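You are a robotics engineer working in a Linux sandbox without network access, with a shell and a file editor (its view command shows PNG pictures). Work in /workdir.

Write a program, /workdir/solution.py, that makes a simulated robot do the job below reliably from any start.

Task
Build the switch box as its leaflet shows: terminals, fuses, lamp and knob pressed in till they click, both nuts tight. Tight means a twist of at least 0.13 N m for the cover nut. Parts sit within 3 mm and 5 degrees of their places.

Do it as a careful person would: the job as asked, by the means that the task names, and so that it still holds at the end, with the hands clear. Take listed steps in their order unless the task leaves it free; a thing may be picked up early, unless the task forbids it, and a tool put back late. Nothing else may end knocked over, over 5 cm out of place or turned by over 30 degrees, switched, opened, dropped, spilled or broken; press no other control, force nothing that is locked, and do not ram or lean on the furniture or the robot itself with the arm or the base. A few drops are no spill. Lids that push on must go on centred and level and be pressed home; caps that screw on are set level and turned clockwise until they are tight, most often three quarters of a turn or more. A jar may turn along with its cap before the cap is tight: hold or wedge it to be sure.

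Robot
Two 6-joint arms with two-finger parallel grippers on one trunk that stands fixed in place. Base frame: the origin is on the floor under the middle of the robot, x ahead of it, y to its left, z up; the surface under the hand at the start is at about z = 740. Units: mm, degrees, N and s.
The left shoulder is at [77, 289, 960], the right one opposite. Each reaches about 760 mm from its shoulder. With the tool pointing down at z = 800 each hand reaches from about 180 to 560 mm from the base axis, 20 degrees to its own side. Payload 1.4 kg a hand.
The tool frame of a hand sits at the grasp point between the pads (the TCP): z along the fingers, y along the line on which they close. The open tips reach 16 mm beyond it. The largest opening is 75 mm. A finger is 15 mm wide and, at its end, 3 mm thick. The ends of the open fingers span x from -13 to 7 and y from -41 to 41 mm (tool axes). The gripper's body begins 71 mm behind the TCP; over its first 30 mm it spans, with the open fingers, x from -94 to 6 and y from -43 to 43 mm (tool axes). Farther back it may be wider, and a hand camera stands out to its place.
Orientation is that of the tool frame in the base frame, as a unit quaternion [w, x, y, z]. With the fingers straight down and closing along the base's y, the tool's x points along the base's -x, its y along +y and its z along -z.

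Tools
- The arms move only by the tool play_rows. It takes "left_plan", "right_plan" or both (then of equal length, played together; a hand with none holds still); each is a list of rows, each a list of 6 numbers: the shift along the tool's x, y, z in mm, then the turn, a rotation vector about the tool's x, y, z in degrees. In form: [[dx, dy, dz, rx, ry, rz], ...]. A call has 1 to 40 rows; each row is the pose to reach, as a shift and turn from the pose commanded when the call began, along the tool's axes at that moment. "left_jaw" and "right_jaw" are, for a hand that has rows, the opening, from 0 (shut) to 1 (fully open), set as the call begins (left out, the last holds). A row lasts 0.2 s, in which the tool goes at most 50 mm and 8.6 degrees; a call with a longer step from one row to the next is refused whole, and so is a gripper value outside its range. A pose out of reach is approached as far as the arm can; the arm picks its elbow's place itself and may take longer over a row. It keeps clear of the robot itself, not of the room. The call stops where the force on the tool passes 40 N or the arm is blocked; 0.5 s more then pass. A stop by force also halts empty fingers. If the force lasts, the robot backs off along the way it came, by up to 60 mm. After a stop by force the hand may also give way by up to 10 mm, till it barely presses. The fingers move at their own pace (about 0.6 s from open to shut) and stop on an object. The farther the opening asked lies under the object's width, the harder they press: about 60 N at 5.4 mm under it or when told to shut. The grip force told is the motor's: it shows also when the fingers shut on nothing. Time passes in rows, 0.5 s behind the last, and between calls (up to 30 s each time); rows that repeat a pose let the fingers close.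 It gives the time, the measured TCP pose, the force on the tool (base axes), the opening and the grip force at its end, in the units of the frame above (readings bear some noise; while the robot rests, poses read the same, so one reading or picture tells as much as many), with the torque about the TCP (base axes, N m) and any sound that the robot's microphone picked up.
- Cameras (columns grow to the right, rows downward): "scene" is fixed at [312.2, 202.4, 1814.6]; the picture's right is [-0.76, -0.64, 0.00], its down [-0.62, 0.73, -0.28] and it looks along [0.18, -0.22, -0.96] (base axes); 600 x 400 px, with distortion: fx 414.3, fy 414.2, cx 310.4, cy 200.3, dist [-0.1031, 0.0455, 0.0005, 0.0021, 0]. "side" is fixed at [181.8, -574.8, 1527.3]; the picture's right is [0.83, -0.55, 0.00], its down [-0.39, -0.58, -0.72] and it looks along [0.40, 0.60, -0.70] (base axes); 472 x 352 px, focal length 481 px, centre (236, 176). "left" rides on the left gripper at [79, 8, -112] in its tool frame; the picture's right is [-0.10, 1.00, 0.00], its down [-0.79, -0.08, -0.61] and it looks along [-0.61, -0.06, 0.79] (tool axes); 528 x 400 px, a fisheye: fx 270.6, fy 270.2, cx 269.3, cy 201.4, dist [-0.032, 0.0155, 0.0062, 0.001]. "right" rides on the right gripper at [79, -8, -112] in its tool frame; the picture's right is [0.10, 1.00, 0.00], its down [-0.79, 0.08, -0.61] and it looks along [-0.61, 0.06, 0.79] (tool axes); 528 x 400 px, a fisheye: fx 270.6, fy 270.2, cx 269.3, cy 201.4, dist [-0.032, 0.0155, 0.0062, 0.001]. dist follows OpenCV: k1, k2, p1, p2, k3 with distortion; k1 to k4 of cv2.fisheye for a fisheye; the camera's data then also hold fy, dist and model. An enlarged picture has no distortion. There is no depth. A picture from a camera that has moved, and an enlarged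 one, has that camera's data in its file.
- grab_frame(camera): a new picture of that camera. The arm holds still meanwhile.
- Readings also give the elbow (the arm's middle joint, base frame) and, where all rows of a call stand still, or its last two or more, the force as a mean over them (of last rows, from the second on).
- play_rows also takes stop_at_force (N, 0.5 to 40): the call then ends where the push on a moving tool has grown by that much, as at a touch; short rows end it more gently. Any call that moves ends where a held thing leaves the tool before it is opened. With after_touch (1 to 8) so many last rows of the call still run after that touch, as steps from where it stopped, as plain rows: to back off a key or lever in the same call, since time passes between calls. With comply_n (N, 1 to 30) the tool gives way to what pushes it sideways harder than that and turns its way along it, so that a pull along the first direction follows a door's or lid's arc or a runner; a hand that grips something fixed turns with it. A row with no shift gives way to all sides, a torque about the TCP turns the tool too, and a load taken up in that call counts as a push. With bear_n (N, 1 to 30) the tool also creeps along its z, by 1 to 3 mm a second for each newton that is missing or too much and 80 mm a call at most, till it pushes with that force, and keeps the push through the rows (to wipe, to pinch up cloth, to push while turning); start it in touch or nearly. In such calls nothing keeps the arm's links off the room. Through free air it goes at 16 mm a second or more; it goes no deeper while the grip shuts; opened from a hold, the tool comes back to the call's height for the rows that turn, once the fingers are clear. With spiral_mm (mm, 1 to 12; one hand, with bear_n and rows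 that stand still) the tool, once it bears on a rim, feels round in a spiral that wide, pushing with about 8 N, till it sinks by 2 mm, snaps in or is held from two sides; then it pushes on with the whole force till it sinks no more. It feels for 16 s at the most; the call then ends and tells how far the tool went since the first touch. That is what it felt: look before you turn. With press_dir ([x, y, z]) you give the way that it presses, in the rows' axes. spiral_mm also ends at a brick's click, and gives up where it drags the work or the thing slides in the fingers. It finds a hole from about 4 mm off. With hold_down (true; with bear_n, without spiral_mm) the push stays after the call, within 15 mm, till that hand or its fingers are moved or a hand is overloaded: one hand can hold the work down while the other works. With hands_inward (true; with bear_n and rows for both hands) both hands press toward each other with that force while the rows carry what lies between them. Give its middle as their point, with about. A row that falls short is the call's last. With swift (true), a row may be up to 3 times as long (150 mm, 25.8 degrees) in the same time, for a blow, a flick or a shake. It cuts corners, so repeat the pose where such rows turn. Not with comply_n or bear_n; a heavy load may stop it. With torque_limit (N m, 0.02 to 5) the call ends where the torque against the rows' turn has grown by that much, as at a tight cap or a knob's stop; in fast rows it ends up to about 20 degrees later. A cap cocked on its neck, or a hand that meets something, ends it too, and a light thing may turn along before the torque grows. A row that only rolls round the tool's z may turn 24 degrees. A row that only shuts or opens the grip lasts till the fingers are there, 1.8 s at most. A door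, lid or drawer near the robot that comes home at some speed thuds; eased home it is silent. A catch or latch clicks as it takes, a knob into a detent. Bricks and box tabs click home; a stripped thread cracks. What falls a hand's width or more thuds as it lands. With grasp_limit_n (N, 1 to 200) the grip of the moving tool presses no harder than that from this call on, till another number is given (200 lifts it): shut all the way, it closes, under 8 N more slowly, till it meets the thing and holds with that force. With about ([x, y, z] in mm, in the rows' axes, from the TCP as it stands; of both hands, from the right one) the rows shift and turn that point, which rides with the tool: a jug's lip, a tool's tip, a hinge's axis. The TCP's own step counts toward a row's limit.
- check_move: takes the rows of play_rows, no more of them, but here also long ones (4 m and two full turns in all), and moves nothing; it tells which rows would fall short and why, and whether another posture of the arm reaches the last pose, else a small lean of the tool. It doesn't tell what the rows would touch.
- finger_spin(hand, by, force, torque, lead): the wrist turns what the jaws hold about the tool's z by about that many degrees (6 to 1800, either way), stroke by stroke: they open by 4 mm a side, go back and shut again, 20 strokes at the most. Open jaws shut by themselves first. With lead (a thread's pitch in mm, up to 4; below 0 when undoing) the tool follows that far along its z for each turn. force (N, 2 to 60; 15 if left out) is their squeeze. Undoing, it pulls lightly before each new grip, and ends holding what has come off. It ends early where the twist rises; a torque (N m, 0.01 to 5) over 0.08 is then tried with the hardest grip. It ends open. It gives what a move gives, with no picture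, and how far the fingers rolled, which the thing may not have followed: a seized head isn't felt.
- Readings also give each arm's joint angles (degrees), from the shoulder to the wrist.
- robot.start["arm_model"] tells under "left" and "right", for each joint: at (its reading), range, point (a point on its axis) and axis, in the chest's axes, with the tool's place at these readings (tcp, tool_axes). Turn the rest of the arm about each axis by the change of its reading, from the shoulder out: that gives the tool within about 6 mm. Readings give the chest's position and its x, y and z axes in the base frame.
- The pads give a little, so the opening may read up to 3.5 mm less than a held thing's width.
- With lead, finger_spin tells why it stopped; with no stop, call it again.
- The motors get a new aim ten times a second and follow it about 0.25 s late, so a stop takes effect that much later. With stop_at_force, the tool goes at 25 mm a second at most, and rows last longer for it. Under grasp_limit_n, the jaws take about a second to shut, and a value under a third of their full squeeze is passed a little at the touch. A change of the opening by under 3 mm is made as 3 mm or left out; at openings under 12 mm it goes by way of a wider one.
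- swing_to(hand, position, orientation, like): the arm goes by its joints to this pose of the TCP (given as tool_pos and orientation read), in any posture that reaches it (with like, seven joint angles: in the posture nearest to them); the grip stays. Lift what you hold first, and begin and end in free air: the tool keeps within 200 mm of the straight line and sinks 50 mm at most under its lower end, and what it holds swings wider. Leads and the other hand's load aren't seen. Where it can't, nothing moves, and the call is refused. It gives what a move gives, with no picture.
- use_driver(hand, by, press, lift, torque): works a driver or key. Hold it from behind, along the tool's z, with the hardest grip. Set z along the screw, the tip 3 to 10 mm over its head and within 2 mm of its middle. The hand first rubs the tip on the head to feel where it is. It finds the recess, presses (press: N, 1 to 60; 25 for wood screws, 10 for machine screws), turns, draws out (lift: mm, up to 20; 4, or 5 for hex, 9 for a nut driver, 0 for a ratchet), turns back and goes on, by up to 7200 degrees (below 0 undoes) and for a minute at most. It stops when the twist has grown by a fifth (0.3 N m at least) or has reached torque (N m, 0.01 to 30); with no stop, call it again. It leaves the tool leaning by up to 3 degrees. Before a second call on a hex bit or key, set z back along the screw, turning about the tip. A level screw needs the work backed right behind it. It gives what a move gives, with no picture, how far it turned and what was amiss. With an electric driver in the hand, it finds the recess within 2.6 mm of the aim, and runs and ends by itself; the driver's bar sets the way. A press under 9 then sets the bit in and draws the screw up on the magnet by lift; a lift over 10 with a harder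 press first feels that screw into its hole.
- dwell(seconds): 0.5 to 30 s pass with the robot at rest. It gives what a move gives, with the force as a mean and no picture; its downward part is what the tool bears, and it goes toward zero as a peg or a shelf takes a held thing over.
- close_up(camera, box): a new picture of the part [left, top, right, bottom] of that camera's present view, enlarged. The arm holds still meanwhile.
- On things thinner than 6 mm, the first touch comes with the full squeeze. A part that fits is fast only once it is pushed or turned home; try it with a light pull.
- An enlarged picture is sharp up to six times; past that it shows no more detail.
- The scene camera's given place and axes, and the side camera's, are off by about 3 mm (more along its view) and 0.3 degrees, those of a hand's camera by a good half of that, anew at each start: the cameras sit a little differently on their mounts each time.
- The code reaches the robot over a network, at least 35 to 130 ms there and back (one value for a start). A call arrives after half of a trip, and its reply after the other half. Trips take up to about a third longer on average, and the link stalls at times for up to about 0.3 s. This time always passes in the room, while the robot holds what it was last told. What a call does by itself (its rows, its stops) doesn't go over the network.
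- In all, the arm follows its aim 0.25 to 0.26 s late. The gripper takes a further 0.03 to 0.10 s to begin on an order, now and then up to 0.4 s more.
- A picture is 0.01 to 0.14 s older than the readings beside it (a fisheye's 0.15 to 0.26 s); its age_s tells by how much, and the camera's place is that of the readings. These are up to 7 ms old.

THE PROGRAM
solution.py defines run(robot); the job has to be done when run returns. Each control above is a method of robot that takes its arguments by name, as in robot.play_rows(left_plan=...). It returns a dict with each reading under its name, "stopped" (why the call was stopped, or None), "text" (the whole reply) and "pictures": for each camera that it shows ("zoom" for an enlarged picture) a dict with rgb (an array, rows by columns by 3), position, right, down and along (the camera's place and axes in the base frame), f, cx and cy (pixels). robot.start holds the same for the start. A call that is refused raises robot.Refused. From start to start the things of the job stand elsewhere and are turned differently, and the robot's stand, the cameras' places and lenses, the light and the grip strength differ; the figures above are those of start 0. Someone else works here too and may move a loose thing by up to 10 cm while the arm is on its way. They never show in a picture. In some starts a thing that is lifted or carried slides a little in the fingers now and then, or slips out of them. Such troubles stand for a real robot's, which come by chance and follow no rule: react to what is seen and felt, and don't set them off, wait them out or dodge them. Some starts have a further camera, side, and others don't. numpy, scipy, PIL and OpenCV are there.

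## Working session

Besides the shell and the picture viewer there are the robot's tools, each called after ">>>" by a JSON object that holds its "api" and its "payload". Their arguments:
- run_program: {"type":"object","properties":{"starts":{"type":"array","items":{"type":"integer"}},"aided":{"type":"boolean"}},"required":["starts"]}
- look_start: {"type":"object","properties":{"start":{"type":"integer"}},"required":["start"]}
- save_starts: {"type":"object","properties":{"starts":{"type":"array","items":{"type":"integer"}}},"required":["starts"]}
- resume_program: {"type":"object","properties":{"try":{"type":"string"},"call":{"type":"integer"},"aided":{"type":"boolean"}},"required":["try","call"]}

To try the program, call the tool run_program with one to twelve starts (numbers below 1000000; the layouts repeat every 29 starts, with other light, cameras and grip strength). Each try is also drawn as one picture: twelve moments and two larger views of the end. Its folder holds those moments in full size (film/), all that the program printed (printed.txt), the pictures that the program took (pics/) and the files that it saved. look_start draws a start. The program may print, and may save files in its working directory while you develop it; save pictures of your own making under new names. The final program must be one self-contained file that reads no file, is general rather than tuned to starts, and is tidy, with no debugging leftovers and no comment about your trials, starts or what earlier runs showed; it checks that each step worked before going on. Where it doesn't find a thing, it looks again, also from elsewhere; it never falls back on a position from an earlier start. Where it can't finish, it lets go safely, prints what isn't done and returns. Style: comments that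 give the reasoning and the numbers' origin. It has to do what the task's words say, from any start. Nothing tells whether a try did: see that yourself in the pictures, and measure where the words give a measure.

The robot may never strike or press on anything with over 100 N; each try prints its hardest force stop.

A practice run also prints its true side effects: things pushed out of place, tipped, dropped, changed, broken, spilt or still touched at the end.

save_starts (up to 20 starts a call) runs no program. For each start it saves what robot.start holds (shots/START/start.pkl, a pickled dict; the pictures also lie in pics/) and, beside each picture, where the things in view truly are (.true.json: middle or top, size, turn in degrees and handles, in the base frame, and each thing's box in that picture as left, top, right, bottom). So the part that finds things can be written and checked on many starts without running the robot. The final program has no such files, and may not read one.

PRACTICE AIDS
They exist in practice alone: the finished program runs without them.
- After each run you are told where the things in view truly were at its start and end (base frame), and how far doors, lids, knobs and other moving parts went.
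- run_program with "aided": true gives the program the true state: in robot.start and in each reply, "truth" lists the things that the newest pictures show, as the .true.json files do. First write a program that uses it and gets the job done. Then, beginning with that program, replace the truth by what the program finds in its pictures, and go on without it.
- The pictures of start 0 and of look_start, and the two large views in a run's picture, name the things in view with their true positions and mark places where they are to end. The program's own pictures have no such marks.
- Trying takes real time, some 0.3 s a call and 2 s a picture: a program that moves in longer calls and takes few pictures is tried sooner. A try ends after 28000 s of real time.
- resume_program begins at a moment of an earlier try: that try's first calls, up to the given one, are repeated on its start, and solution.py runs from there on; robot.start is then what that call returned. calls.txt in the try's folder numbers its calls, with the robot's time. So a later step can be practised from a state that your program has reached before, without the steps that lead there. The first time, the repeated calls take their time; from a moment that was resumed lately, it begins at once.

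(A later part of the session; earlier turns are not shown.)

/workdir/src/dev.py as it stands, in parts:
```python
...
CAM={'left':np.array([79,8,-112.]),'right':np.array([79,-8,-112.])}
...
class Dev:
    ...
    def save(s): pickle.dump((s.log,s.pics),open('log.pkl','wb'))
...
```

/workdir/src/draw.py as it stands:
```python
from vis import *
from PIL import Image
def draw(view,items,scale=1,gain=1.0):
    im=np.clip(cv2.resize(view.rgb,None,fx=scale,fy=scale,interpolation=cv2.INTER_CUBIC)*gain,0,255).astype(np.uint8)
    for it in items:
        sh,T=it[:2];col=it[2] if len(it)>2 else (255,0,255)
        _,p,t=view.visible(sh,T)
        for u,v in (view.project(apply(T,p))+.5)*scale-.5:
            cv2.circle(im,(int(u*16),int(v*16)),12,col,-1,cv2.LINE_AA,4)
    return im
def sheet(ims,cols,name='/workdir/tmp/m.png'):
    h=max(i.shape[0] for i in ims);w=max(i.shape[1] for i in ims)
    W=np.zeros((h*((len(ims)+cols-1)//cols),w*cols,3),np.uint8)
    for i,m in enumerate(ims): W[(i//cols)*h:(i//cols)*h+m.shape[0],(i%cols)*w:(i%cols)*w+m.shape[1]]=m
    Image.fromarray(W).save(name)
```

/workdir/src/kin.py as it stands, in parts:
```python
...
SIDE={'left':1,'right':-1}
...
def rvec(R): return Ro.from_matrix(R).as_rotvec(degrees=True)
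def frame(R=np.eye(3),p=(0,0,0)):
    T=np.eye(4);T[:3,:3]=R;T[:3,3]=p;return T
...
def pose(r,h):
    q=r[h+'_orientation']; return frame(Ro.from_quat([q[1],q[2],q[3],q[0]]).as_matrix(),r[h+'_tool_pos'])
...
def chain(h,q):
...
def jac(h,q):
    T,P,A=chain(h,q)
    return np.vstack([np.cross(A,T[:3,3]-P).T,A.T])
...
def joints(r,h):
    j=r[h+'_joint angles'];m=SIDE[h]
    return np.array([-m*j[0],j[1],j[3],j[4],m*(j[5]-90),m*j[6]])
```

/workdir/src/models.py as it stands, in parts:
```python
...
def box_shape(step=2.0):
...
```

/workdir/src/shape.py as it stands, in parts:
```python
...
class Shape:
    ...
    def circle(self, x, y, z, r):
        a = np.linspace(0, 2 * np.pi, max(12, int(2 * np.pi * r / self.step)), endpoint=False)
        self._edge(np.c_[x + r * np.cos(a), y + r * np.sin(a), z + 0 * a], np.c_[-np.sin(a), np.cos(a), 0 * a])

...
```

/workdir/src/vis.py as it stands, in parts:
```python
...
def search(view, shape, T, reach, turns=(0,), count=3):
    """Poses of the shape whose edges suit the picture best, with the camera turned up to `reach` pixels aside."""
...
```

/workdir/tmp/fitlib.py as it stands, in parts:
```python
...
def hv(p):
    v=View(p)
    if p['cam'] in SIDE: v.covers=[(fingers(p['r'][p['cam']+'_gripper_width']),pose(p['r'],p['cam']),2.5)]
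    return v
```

>>> {"api": "run_program", "payload": {"starts": [1,8,15], "aided": true}}

```text
start 1: the program ran to its end; ended at 221 s after 172 calls; force stops 0; side effects: none; picture: runs/008_start1/film.png
truly, at the start (base frame, mm): cable grommet middle [494.0, 218.0, 765.0], turned -111.0 degrees; cable grommet middle [487.0, -108.0, 765.0], turned 166.0 degrees; cover panel middle [606.0, 245.0, 776.0], turned -90.0 degrees; grey terminal middle [640.0, -177.0, 759.0], turned 62.0 degrees; blue terminal middle [546.0, -185.0, 759.0], turned 94.0 degrees; green terminal middle [422.0, -142.0, 759.0], turned -159.0 degrees; fuse carrier middle [585.0, -126.0, 761.0], turned 180.0 degrees; cover nut middle [463.0, 361.0, 750.0], turned 178.0 degrees; fuse carrier middle [556.0, -215.0, 768.0], turned -90.0 degrees; cover nut middle [332.0, -143.0, 747.0], turned 8.0 degrees; pilot lamp middle [556.0, -275.0, 768.0], turned 90.0 degrees; fluted knob middle [434.0, -205.0, 760.0], turned -173.0 degrees; switch box middle [521.0, 20.0, 781.0], turned -90.0 degrees; assembly board middle [521.0, 20.0, 752.0], turned -90.0 degrees
truly, at the end (base frame, mm): cable grommet middle [494.0, 218.0, 765.0], turned -111.0 degrees; cable grommet middle [487.0, -108.0, 765.0], turned 166.0 degrees; cover panel middle [606.0, 245.0, 776.0], turned -90.0 degrees; grey terminal middle [640.0, -177.0, 759.0], turned 62.0 degrees; blue terminal middle [546.0, -185.0, 759.0], turned 94.0 degrees; green terminal middle [422.0, -142.0, 759.0], turned -159.0 degrees; fuse carrier middle [585.0, -126.0, 761.0], turned 180.0 degrees; cover nut middle [463.0, 361.0, 750.0], turned 178.0 degrees; fuse carrier middle [556.0, -215.0, 768.0], turned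 -90.0 degrees; cover nut middle [332.0, -143.0, 747.0], turned 8.0 degrees; pilot lamp middle [556.0, -275.0, 768.0], turned 90.0 degrees; fluted knob middle [434.0, -205.0, 760.0], turned -173.0 degrees; folded work shirt middle [490.0, 546.0, 769.0], turned -89.0 degrees; folded work shirt middle [507.0, 551.0, 749.0], turned -91.0 degrees
[521.  20. 781.]

start 8: the program crashed; ended at 132 s after 119 calls; force stops 0; side effects: none; picture: runs/008_start8/film.png
truly, at the start (base frame, mm): cable grommet middle [383.0, 231.0, 765.0], turned 41.0 degrees; cable grommet middle [634.0, 95.0, 765.0], turned -50.0 degrees; cover panel middle [606.0, 245.0, 776.0], turned -90.0 degrees; grey terminal middle [626.0, -233.0, 759.0], turned -145.0 degrees; blue terminal middle [511.0, -126.0, 759.0], turned -61.0 degrees; green terminal middle [328.0, -192.0, 747.0], turned -4.0 degrees; fuse carrier middle [373.0, -182.0, 761.0], turned -177.0 degrees; cover nut middle [451.0, 281.0, 759.0], turned 18.0 degrees; fuse carrier middle [556.0, -215.0, 768.0], turned -90.0 degrees; cover nut middle [417.0, -132.0, 759.0], turned -164.0 degrees; pilot lamp middle [556.0, -275.0, 768.0], turned 90.0 degrees; fluted knob middle [329.0, -138.0, 748.0], turned -111.0 degrees; switch box middle [521.0, 20.0, 781.0], turned -90.0 degrees; assembly board middle [521.0, 20.0, 752.0], turned -90.0 degrees
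truly, at the end (base frame, mm): cable grommet middle [383.0, 231.0, 765.0], turned 41.0 degrees; cable grommet middle [634.0, 95.0, 765.0], turned -50.0 degrees; cover panel middle [606.0, 245.0, 776.0], turned -90.0 degrees; grey terminal middle [626.0, -233.0, 759.0], turned -145.0 degrees; blue terminal middle [511.0, -126.0, 759.0], turned -61.0 degrees; green terminal middle [328.0, -192.0, 747.0], turned -4.0 degrees; fuse carrier middle [373.0, -182.0, 761.0], turned -177.0 degrees; cover nut middle [451.0, 281.0, 759.0], turned 18.0 degrees; fuse carrier middle [556.0, -215.0, 768.0], turned -90.0 degrees; cover nut middle [417.0, -132.0, 759.0], turned -164.0 degrees; pilot lamp middle [556.0, -275.0, 768.0], turned 90.0 degrees; fluted knob middle [329.0, -138.0, 748.0], turned -111.0 degrees; switch box middle [521.0, 20.0, 781.0], turned -90.0 degrees; assembly board middle [521.0, 20.0, 752.0], turned -90.0 degrees; switch box leaflet middle [834.0, 94.0, 873.0], turned -79.0 degrees; folded work shirt middle [490.0, 546.0, 769.0], turned -89.0 degrees
[521.  20. 781.]
Traceback (most recent call last):
  File "solution.py", line 19, in run
    D.goq(h,q+(rng.uniform(-2.5,2.5,6)*[1,.5,.5,1,1,1] if k else 0),hold=1)
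    ~~~~~^^^^^^^^^^^^^^^^^^^^^^^^^^^^^^^^^^^^^^^^^^^^^^^^^^^^^^^^^^^^^^^^^^
  File "/workdir/src/dev.py", line 30, in goq
    for i in range(0,len(Ts),20): r=s.rows(h,Ts[i:i+20],**k)
                                    ~~~~~~^^^^^^^^^^^^^^^^^^
  File "/workdir/src/dev.py", line 20, in rows
    s.r=s.robot.play_rows(**{h+'_plan':rows},**k);s.cmd[h]=Ts[-1].copy();s.note('rows',h)
        ~~~~~~~~~~~~~~~~~^^^^^^^^^^^^^^^^^^^^^^^^
Refused: row 1 steps farther than a row can; nothing moved

start 15: the program ran to its end; ended at 230 s after 175 calls; force stops 0; side effects: none; picture: runs/008_start15/film.png
truly, at the start (base frame, mm): cable grommet middle [382.0, 218.0, 765.0], turned 14.0 degrees; cable grommet middle [410.0, -60.0, 765.0], turned -151.0 degrees; cover panel middle [606.0, 245.0, 776.0], turned -90.0 degrees; grey terminal middle [356.0, -254.0, 757.0], turned 180.0 degrees; blue terminal middle [375.0, -197.0, 759.0], turned 69.0 degrees; green terminal middle [345.0, -129.0, 754.0], turned -180.0 degrees; fuse carrier middle [604.0, -134.0, 761.0], turned 88.0 degrees; cover nut middle [448.0, 295.0, 759.0], turned 179.0 degrees; fuse carrier middle [556.0, -215.0, 768.0], turned -90.0 degrees; cover nut middle [325.0, -214.0, 747.0], turned -152.0 degrees; pilot lamp middle [556.0, -275.0, 768.0], turned 90.0 degrees; fluted knob middle [489.0, -200.0, 760.0], turned -165.0 degrees; switch box middle [521.0, 20.0, 781.0], turned -90.0 degrees; assembly board middle [521.0, 20.0, 752.0], turned -90.0 degrees
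truly, at the end (base frame, mm): cable grommet middle [382.0, 218.0, 765.0], turned 14.0 degrees; cable grommet middle [410.0, -60.0, 765.0], turned -151.0 degrees; cover panel middle [606.0, 245.0, 776.0], turned -90.0 degrees; grey terminal middle [356.0, -254.0, 757.0], turned 180.0 degrees; blue terminal middle [375.0, -197.0, 759.0], turned 69.0 degrees; green terminal middle [345.0, -129.0, 754.0], turned -180.0 degrees; fuse carrier middle [604.0, -134.0, 761.0], turned 88.0 degrees; cover nut middle [448.0, 295.0, 759.0], turned 179.0 degrees; fuse carrier middle [556.0, -215.0, 768.0], turned -90.0 degrees; cover nut middle [325.0, -214.0, 747.0], turned -152.0 degrees; pilot lamp middle [556.0, -275.0, 768.0], turned 90.0 degrees; fluted knob middle [489.0, -200.0, 760.0], turned -165.0 degrees; folded work shirt middle [490.0, 546.0, 769.0], turned -89.0 degrees; folded work shirt middle [507.0, 551.0, 749.0], turned -91.0 degrees
[521.  20. 781.]
```

```bash
cd /workdir; ls runs
```

```text
003_start4
004_start12
005_start4
006_start4
007_start4
008_start1
008_start15
008_start8
```

```bash
cd /workdir; cat > tmp/a4.py <<'E'
from fitlib import *
from models import *
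sh=box_shape();out={}
for run in sys.argv[1:]:
    log,pics=pickle.load(open(f'runs/{run}/log.pkl','rb'));B=frame(p=[521,20,752]);res=[]
    for p in pics:
        if 'fing' in p['name']: continue
        v=hv(p);c=[fit([v],sh,T,[10,10,10,5,5,5],(6,4,2.5,1.5,1.2)) for T in search(v,sh,B,70,(-4,-2,0,2,4))]
        T,f,I=max(c,key=lambda c:c[1]);h=p['cam']
        M=pose(p['r'],h);true=B@inv(T)@M
        res.append(dict(h=h,name=p['name'],f=f,M=M,true=true,q=(joints(p['r'],h)+ik(h,M))/2,qc=ik(h,p['cmd'][h]),I=I,t=p['r']['time_s']))
    out[run]=res
pickle.dump(out,open('tmp/kin.pkl','wb'))
E
time python3 tmp/a4.py 008_start1 008_start15; cat > tmp/a5.py <<'E'
from fitlib import *
out=pickle.load(open('tmp/kin.pkl','rb'))
res=out['008_start1']
for r in res[:26]:
    J=jac(r['h'],r['q']);e=np.r_[r['true'][:3,3]-r['M'][:3,3],np.radians(rvec(r['true'][:3,:3]@r['M'][:3,:3].T))]
    print(r['name'],'%.2f'%r['f'],r['q'].round(0),e[:3].round(1),np.degrees(np.linalg.solve(J,e)),r['qc']-r['q'])
E
python3 tmp/a5.py | sed 's/  */ /g'
```

```text
left0_0 0.84 [-42. 48. 65. 46. 3. -28.] [-5.2 -0.8 -1.4] [-0.51 -1.1 2.37 -1.71 0.88 2.93] [ 0.2 0.97 -1.07 -0.21 0.61 -0.51]
left0_1 0.85 [-40. 48. 65. 45. 3. -27.] [-4.7 -0.8 -0.4] [-0.51 -1.23 2.4 -1.74 1. 2.64] [ 0.13 1.41 -1. -0.66 -0.34 0.68]
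left0_2 0.84 [-42. 48. 65. 45. 3. -28.] [-2.6 1.8 -1.9] [-0.12 -1.01 2.34 -1.81 0.98 3.15] [-0.11 0.29 -1.16 0.67 -0.29 -0.76]
left0_3 0.85 [-40. 48. 64. 45. 3. -29.] [-5.5 -1.2 -1.7] [-0.55 -1.06 2.34 -1.67 0.88 2.95] [ 0.04 0.05 -0.44 -1.22 0.23 -0.56]
left0_4 0.85 [-41. 49. 64. 45. 4. -29.] [-2.9 1.7 0. ] [-0.07 -1.27 2.37 -1.68 0.68 2.84] [-0.35 1.74 -1.26 -0.21 0.93 0.29]
left0_5 0.84 [-43. 48. 65. 44. 4. -29.] [-2.4 0.7 -0.8] [-0.24 -0.94 2.01 -1.68 1.08 3. ] [-0.15 0.18 0.04 0.27 -0.59 -0.78]
left0_6 0.86 [-39. 49. 65. 44. 3. -29.] [-3.9 0.8 -1.2] [-0.36 -1.15 2.47 -1.81 1.16 2.83] [ 0.11 0.68 -0.2 0.18 -0.88 0.45]
left1_0 0.92 [-36. 41. 69. 54. -9. -78.] [-4. 2.3 -0.7] [-0.31 -1.3 2.43 -1.74 0.91 2.85] [ 0.41 1.02 0.32 0.44 -0.57 -0.67]
left1_1 0.92 [-36. 41. 69. 54. -10. -79.] [-4.1 2.3 -1. ] [-0.36 -1.26 2.42 -1.74 1.01 2.93] [ 0.36 0.36 0.56 0.28 -0.69 -0.54]
left1_2 0.91 [-36. 41. 69. 53. -9. -80.] [-3.9 4. -1.6] [-0.03 -1.23 2.43 -1.6 0.52 3.05] [-0.13 -0.04 -0.21 -0.82 0.78 -0.76]
left1_3 0.92 [-34. 41. 69. 53. -9. -77.] [-3.8 1.8 -1.1] [-0.27 -1.12 2.2 -1.54 0.72 2.27] [ 0.17 -0.21 -0.28 -0.1 0.63 0.73]
left1_4 0.92 [-35. 41. 69. 52. -11. -79.] [-2.5 6.3 -0.8] [ 0.05 -1.29 2.39 -1.53 1.26 3.14] [-0.31 1.51 -0.24 -0.42 -0.85 -0.79]
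left1_5 0.92 [-35. 41. 69. 55. -11. -79.] [-0.8 4.4 -0.3] [ 0.08 -1.27 2.35 -2.01 0.97 2.84] [-0.24 1.39 -0.26 0.77 -0.84 -0.63]
left1_6 0.90 [-38. 42. 69. 53. -9. -80.] [-3.1 4.2 -0.7] [ 0.04 -1.22 2.25 -1.48 0.51 2.82] [-0.23 1.26 0.83 -0.92 0.92 -0.81]
left2_0 0.84 [-43. 39. 79. 36. 24. 42.] [-0.2 -1.5 -0.3] [-0.3 -0.47 1.15 -1.13 0.99 2.76] [-0.21 0.94 0.45 -0.57 0.74 0.64]
left3_0 0.89 [-23. 44. 66. 51. -32. -66.] [-5.2 0.9 -0.7] [-0.34 -1.64 2.94 -2.07 0.96 2.95] [ 0.32 1.16 -0.78 0.26 -0.84 -0.6 ]
left4_0 0.84 [-50. 43. 67. 57. 36. 63.] [ 1.3 -2. -1. ] [-0.26 -0.36 1.15 -1.26 0.96 2.81] [-0.22 0.84 0.37 0.37 0.81 0.48]
left5_0 0.85 [-35. 16. 115. 9. 7. -8.] [-3.8 -2.2 1. ] [-0.63 -0.77 1.07 -0.9 1.03 2.8 ] [ 0.43 0.9 0.46 -0.74 -0.6 -0.71]
left6_0 0.83 [-17. 24. 103. 24. -26. -47.] [-4.9 -0.1 1.2] [-0.33 -1.19 1.52 -1. 0.86 2.84] [ 0.3 0.85 -0.96 0.48 -0.73 -0.66]
left7_0 0.84 [-43. 28. 92. 28. 18. 17.] [-1.6 -1.8 -0.3] [-0.41 -0.48 1.09 -1.12 1.08 2.82] [-0.17 1.03 -0.7 0.5 0.7 0.53]
left8_0 0.89 [-20. 45. 68. 49. -36. -43.] [-4.6 -0.4 0.1] [-0.38 -1.49 2.54 -1.89 1. 2.99] [ 0.23 1.01 -0.64 0.37 -0.81 -0.48]
left9_0 0.82 [-51. 48. 59. 59. 38. 89.] [ 2.1 -1.8 -0.2] [-0.25 -0.17 0.81 -0.97 1.02 2.86] [-0.15 1.22 -1.16 0.48 0.8 0.6 ]
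left10_0 0.89 [-28. 55. 51. 60. -14. -68.] [-4.7 1.3 -0.7] [-0.34 -2.04 4. -2.67 0.98 2.9 ] [ 0.38 0.89 -0.96 0.31 -0.6 -0.64]
left11_0 0.86 [-37. 32. 88. 29. -3. -26.] [-3.3 1.2 -0.1] [-0.21 -0.93 1.62 -1.2 0.91 2.75] [-0.31 0.93 0.46 -0.43 0.76 0.67]
left12_0 0.86 [-43. 44. 58. 63. 11. -18.] [-2.7 -0.4 -1.3] [-0.3 -0.97 2.02 -1.49 0.87 2.99] [-0.17 1.5 -1.22 0.67 0.69 0.55]
left13_0 0.89 [-31. 66. 25. 77. -1. 44.] [ 0.2 -3.8 -0.6] [-0.52 -2.47 5.03 -3.23 1.14 2.99] [ 0.28 1.79 -1.58 1.04 -0.61 0.59]
real	0m26.683s
user	0m25.762s
sys	0m0.945s
```

```bash
cd /workdir; cat > tmp/a6.py <<'E'
from fitlib import *
from dev import CAM
out=pickle.load(open('tmp/kin.pkl','rb'))
def grav(h,q):
    T,P,A=chain(h,q)
    ms=[(1,1.2,(P[1]+P[2])/2),(2,1.0,(P[2]+P[3])/2),(3,.45,(P[3]+P[4])/2),(4,.4,P[4]),(5,.7,P[4]+T[:3,2]*75)]
    return np.array([sum(m*9.81e-3*np.cross(c-P[j],[0,0,-1])@A[j] for k,m,c in ms if k>=j) for j in range(6)])
def feats(r,use):
    h=r['h'];J=jac(h,r['q']);J[:3]=np.radians(J[:3]);R=r['M'][:3,:3];g=grav(h,r['q']);F=[];s=[]
    F.append(J);s+=[2]*6
    if 'g' in use: F.append((J*g)[:,1:5]);s+=[.3,.3,1,1]
    if 'm' in use:
        F.append(np.vstack([R,0*R]));s+=[2]*3
        c=-R@CAM[h];F.append(np.vstack([np.radians(np.cross(R.T,c)).T,R]));s+=[.2]*3
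    if 'b' in use: F.append(np.vstack([np.eye(3),np.zeros((3,3))]));s+=[2]*3
    if 'B' in use: c=r['M'][:3,3]-[60,300*SIDE[h],960];F.append(np.vstack([np.radians(np.cross(np.eye(3),c)).T,np.eye(3)])[:,:2]);s+=[.3]*2
    if 'p' in use: F.append((J*np.clip((r['qc']-r['q'])/np.array([.2,1,1,.5,.6,.5]),-1,1)));s+=[.3]*6
    if 's' in use: F.append(J*(r['q']-[0,40,70,40,0,0])/57.3);s+=[.5]*6
    return np.hstack(F),np.array(s)
for use in['m','gm','gmb','gmp','gmbp','gmbBp','gmps']:
  for run,res in out.items():
    for h in SIDE:
        rs=[r for r in res if r['h']==h and r['f']>.6]
        w=np.array([1/.4]*3+[1/.15]*3)
        A=np.array([feats(r,use)[0] for r in rs]);s=feats(rs[0],use)[1]
        e=np.array([np.r_[r['true'][:3,3]-r['M'][:3,3],rvec(r['true'][:3,:3]@r['M'][:3,:3].T)] for r in rs])
        Aw=(A*w[:,None]).reshape(-1,len(s));x=np.linalg.solve(Aw.T@Aw+np.diag(s**-2.),Aw.T@(e*w).ravel())
        print(use,run[4:],h,len(rs),(e-A@x).std(0),x if use in('gmp',) else '')
E
python3 tmp/a6.py | sed 's/  */ /g'
```

```text
m start1 left 26 [0.94 1.05 1.07 0.12 0.16 0.27] 
m start1 right 26 [1.25 2.3 1.89 0.43 0.25 0.3 ] 
m start15 left 26 [1.42 1.3 1.77 0.24 0.21 0.19] 
m start15 right 26 [1.17 1.34 1.46 0.23 0.18 0.2 ] 
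gm start1 left 26 [0.92 1.03 0.71 0.12 0.18 0.26] 
gm start1 right 26 [1.23 2.25 1.15 0.32 0.26 0.33] 
gm start15 left 26 [1.04 1.23 0.89 0.2 0.32 0.21] 
gm start15 right 26 [1.05 1.32 0.96 0.19 0.2 0.2 ] 
gmb start1 left 26 [0.9 1.05 0.7 0.11 0.16 0.26] 
gmb start1 right 26 [1.13 2.13 1.14 0.24 0.23 0.29] 
gmb start15 left 26 [0.83 1.21 0.88 0.12 0.19 0.19] 
gmb start15 right 26 [0.9 1.26 0.95 0.18 0.18 0.19] 
gmp start1 left 26 [0.43 0.57 0.64 0.12 0.15 0.16] [-0.17 -1.33 0.19 -0.83 0.8 2.74 0.07 0.19 -0.46 -0.11 0.84 -1.92 -0.49 -0.11 -0.07 0.01 -0.18 -0.07 -0.01 -0.09 -0.18 -0.15]
gmp start1 right 26 [0.97 1.47 1.06 0.26 0.22 0.23] [-0.38 -3.33 -0.48 -0.99 1.4 -0.89 0.21 0.37 -0.27 1.32 1.64 0.64 2.52 0.1 -0.61 -0.01 -0.21 -0.25 -0.18 -0.17 -0.35 -0.04]
gmp start15 left 26 [0.68 0.81 0.78 0.22 0.3 0.15] [ 0.14 -3.97 1.17 -1.37 -1.09 1.48 0.22 0.17 -0.75 1.82 2.4 0.99 0.23 -0.2 -0.15 -0.03 -0.17 -0.1 -0.09 -0.1 -0.09 -0.17]
gmp start15 right 26 [0.73 0.73 0.92 0.15 0.19 0.12] [-0.5 -3.17 -0.77 -0.02 1.51 -1. 0.18 0.4 0.14 1.24 2.71 -1.31 4.02 0.36 -0.28 0.04 -0.16 -0.06 -0.09 -0.1 -0.26 -0.09]
gmbp start1 left 26 [0.39 0.51 0.62 0.09 0.1 0.15] 
gmbp start1 right 26 [0.69 1.31 1.03 0.16 0.15 0.18] 
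gmbp start15 left 26 [0.41 0.48 0.75 0.11 0.11 0.12] 
gmbp start15 right 26 [0.54 0.37 0.89 0.13 0.14 0.11] 
gmbBp start1 left 26 [0.41 0.51 0.39 0.09 0.08 0.13] 
gmbBp start1 right 26 [0.69 1.32 0.86 0.15 0.15 0.18] 
gmbBp start15 left 26 [0.42 0.36 0.41 0.1 0.1 0.1 ] 
gmbBp start15 right 26 [0.52 0.35 0.81 0.12 0.13 0.08] 
gmps start1 left 26 [0.44 0.54 0.62 0.11 0.12 0.15] 
gmps start1 right 26 [0.82 1.35 1.02 0.22 0.18 0.23] 
gmps start15 left 26 [0.66 0.66 0.87 0.18 0.24 0.16] 
gmps start15 right 26 [0.59 0.52 0.92 0.13 0.18 0.11] 
```

```bash
cd /workdir
cat > tmp/a7.py <<'E'
from fitlib import *
exec(open('tmp/a6.py').read().split('def feats')[0].split("'rb'))")[1])
im=np.full((900,1500,3),255,np.uint8)
for ri,run in enumerate(['008_start1','008_start15']):
    log,pics=pickle.load(open(f'runs/{run}/log.pkl','rb'))
    for h in SIDE:
        L=[(ik(h,c[h]),(joints(r,h)+ik(h,pose(r,h)))/2) for k,hh,c,r in log if hh==h and ik(h,c[h]) is not None and ik(h,pose(r,h)) is not None]
        qc=np.array([l[0] for l in L]);q=np.array([l[1] for l in L]);dq=np.diff(q,axis=0);e=(qc-q)[1:];g=np.array([grav(h,x) for x in q[1:]])
        s=''
        for j in range(6):
            for sg in(1,-1):
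                m=dq[:,j]*sg>.25
                s+=' %5.2f(%.2f)'%(np.median(e[m,j]),e[m,j].std())
                for x,y,d in zip(g[m,j],e[m,j],dq[m,j]): cv2.circle(im,(int(j%3*500+250+x*[1,22,35,120,300,600][j] if j else 250+np.clip(d,-20,20)*10),int(j//3*450+225-y*90)),2 if abs(d)>3 else 4,[(255,0,0),(0,160,0),(0,0,255),(200,0,200)][ri*2+(h=='left')],-1 if sg>0 else 1)
        print(run,h,s)
for k in(225,675): im[k]=0
im[:,250::500]=0;im[45::90,::4]=0
Image.fromarray(im).save('tmp/m.png')
E
python3 tmp/a7.py
```

```text
008_start1 left   0.27(0.14) -0.29(0.15)  1.22(0.24) -1.45(0.51)  0.51(0.68) -1.12(0.43)  0.74(0.44) -0.68(0.47)  0.92(0.38) -0.84(0.41)  0.91(0.55) -0.76(0.62)
008_start1 right   0.30(0.11) -0.32(0.17)  1.20(0.28) -1.57(0.32)  0.62(0.58) -0.87(0.68)  0.86(0.48) -0.82(0.66)  0.85(0.44) -0.74(0.41)  0.88(0.78) -0.73(0.57)
008_start15 left   0.41(0.12) -0.38(0.07)  1.18(0.39) -1.52(0.46)  0.75(0.66) -0.72(0.71)  0.79(0.77) -0.74(0.51)  0.78(0.43) -0.89(0.34)  0.65(0.78) -0.63(0.59)
008_start15 right   0.27(0.15) -0.32(0.09)  1.18(0.30) -1.33(0.30)  0.65(0.42) -0.95(0.47)  0.59(0.49) -0.73(0.47)  0.75(0.31) -0.70(0.35)  0.74(0.63) -0.59(0.67)
```

View /workdir/tmp/m.png

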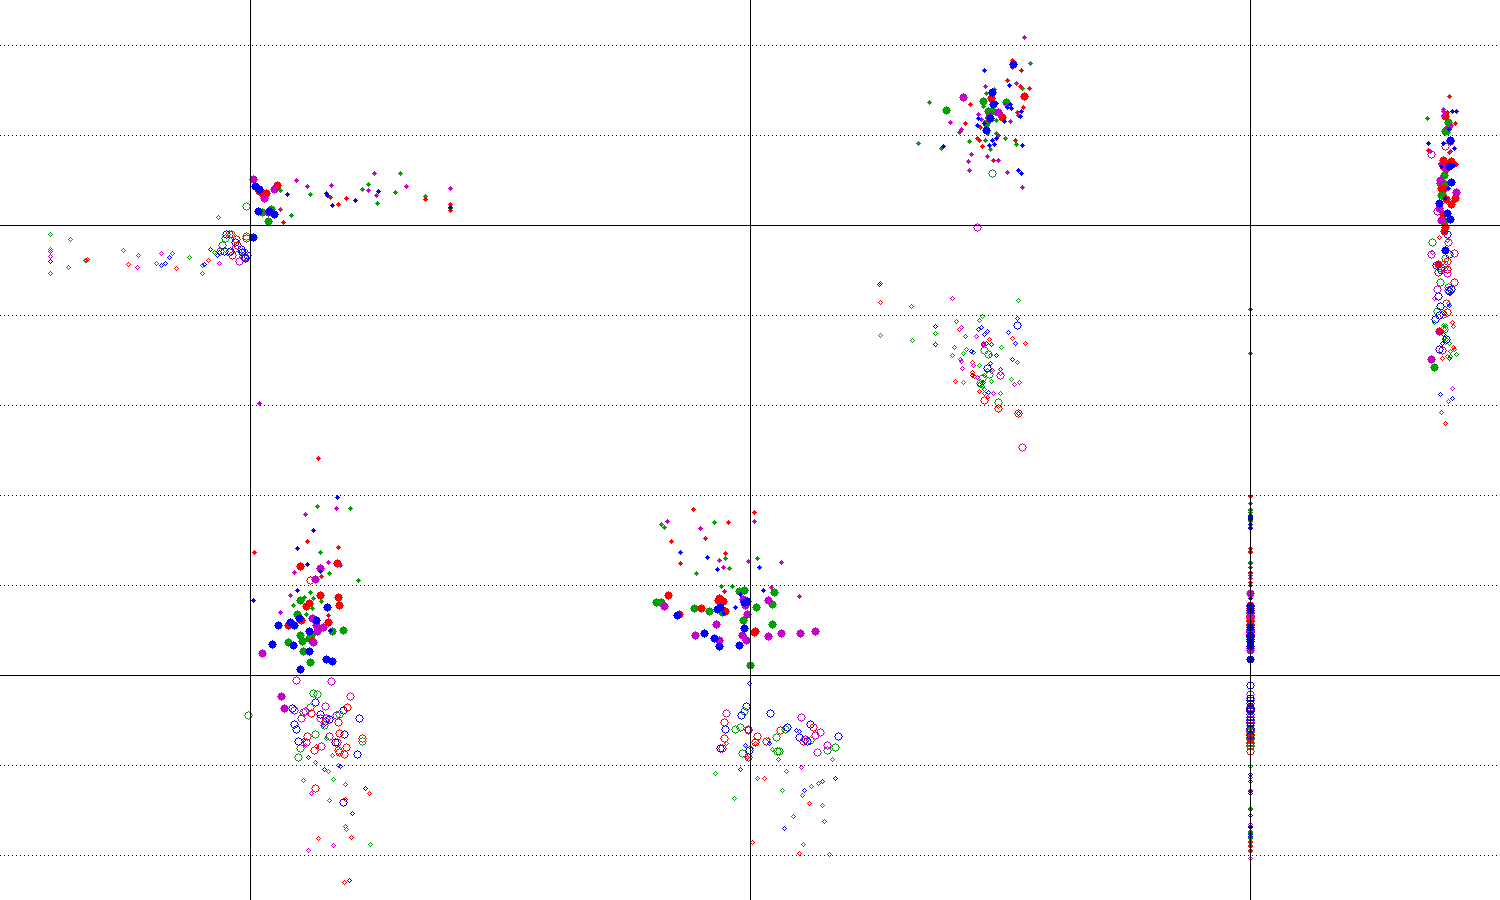

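```bash
cd /workdir && ls -la . src exp tmp runs | head -120 && wc -l src/*.py
```

```text
.:
total 44
drwxr-xr-x  9 agent agent 4096 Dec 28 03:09 .
drwxr-xr-x 22 root  root  4096 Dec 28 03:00 ..
drwxr-xr-x  2 agent agent 4096 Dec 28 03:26 exp
drwxr-xr-x  2 agent agent 4096 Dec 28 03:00 pics
drwxr-xr-x 10 agent agent 4096 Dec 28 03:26 runs
drwxr-xr-x 42 agent agent 4096 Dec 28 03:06 shots
-rw-r--r--  1 agent agent 1585 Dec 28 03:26 solution.py
drwxr-xr-x  3 agent agent 4096 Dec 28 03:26 src
drwxr-xr-x  3 agent agent 4096 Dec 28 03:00 start0
drwxr-xr-x  2 agent agent 4096 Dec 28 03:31 tmp

exp:
total 24
drwxr-xr-x 2 agent agent 4096 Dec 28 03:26 .
drwxr-xr-x 9 agent agent 4096 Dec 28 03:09 ..
-rw-r--r-- 1 agent agent 2031 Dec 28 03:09 e1.py
-rw-r--r-- 1 agent agent 1269 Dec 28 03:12 e2.py
-rw-r--r-- 1 agent agent 1021 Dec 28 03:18 e3.py
-rw-r--r-- 1 agent agent 1585 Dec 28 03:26 e4.py

runs:
total 40
drwxr-xr-x 10 agent agent 4096 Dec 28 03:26 .
drwxr-xr-x  9 agent agent 4096 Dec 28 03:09 ..
drwxr-xr-x  4 agent agent 4096 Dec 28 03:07 003_start4
drwxr-xr-x  3 agent agent 4096 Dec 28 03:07 004_start12
drwxr-xr-x  4 agent agent 4096 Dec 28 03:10 005_start4
drwxr-xr-x  4 agent agent 4096 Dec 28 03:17 006_start4
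drwxr-xr-x  4 agent agent 4096 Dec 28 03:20 007_start4
drwxr-xr-x  4 agent agent 4096 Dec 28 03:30 008_start1
drwxr-xr-x  4 agent agent 4096 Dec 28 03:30 008_start15
drwxr-xr-x  4 agent agent 4096 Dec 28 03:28 008_start8

src:
total 48
drwxr-xr-x 3 agent agent 4096 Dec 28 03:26 .
drwxr-xr-x 9 agent agent 4096 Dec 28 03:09 ..
drwxr-xr-x 2 agent agent 4096 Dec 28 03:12 __pycache__
-rw-r--r-- 1 agent agent 3240 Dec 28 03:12 dev.py
-rw-r--r-- 1 agent agent  772 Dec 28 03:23 draw.py
-rw-r--r-- 1 agent agent 2035 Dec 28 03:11 kin.py
-rw-r--r-- 1 agent agent 5417 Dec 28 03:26 models.py
-rw-r--r-- 1 agent agent 5972 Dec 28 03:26 shape.py
-rw-r--r-- 1 agent agent 7168 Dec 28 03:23 vis.py

tmp:
total 7116
drwxr-xr-x 2 agent agent    4096 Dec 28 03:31 .
drwxr-xr-x 9 agent agent    4096 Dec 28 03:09 ..
-rw-r--r-- 1 agent agent    1382 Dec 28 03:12 a1.py
-rw-r--r-- 1 agent agent     792 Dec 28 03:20 a2.py
-rw-r--r-- 1 agent agent     965 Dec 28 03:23 a3.py
-rw-r--r-- 1 agent agent     637 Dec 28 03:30 a4.py
-rw-r--r-- 1 agent agent     332 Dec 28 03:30 a5.py
-rw-r--r-- 1 agent agent    1679 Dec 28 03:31 a6.py
-rw-r--r-- 1 agent agent    1119 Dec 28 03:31 a7.py
-rw-r--r-- 1 agent agent    1084 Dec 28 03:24 boxpar.json
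-rw-r--r-- 1 agent agent     348 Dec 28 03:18 crop.py
-rw-r--r-- 1 agent agent    2840 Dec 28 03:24 fitbox.py
-rw-r--r-- 1 agent agent    2007 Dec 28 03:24 fitlib.py
-rw-r--r-- 1 agent agent    3944 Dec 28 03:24 fitparts.py
-rw-r--r-- 1 agent agent    1527 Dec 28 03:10 fk.py
-rw-r--r-- 1 agent agent   89010 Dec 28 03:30 kin.pkl
-rw-r--r-- 1 agent agent     777 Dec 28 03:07 lay.py
-rw-r--r-- 1 agent agent   30057 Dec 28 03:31 m.png
-rw-r--r-- 1 agent agent 4176496 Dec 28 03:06 m0.png
-rw-r--r-- 1 agent agent 2913497 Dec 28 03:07 m1.png
-rw-r--r-- 1 agent agent     326 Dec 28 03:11 mont.py
   55 src/dev.py
   15 src/draw.py
   41 src/kin.py
  140 src/models.py
  124 src/shape.py
  141 src/vis.py
  516 total
```

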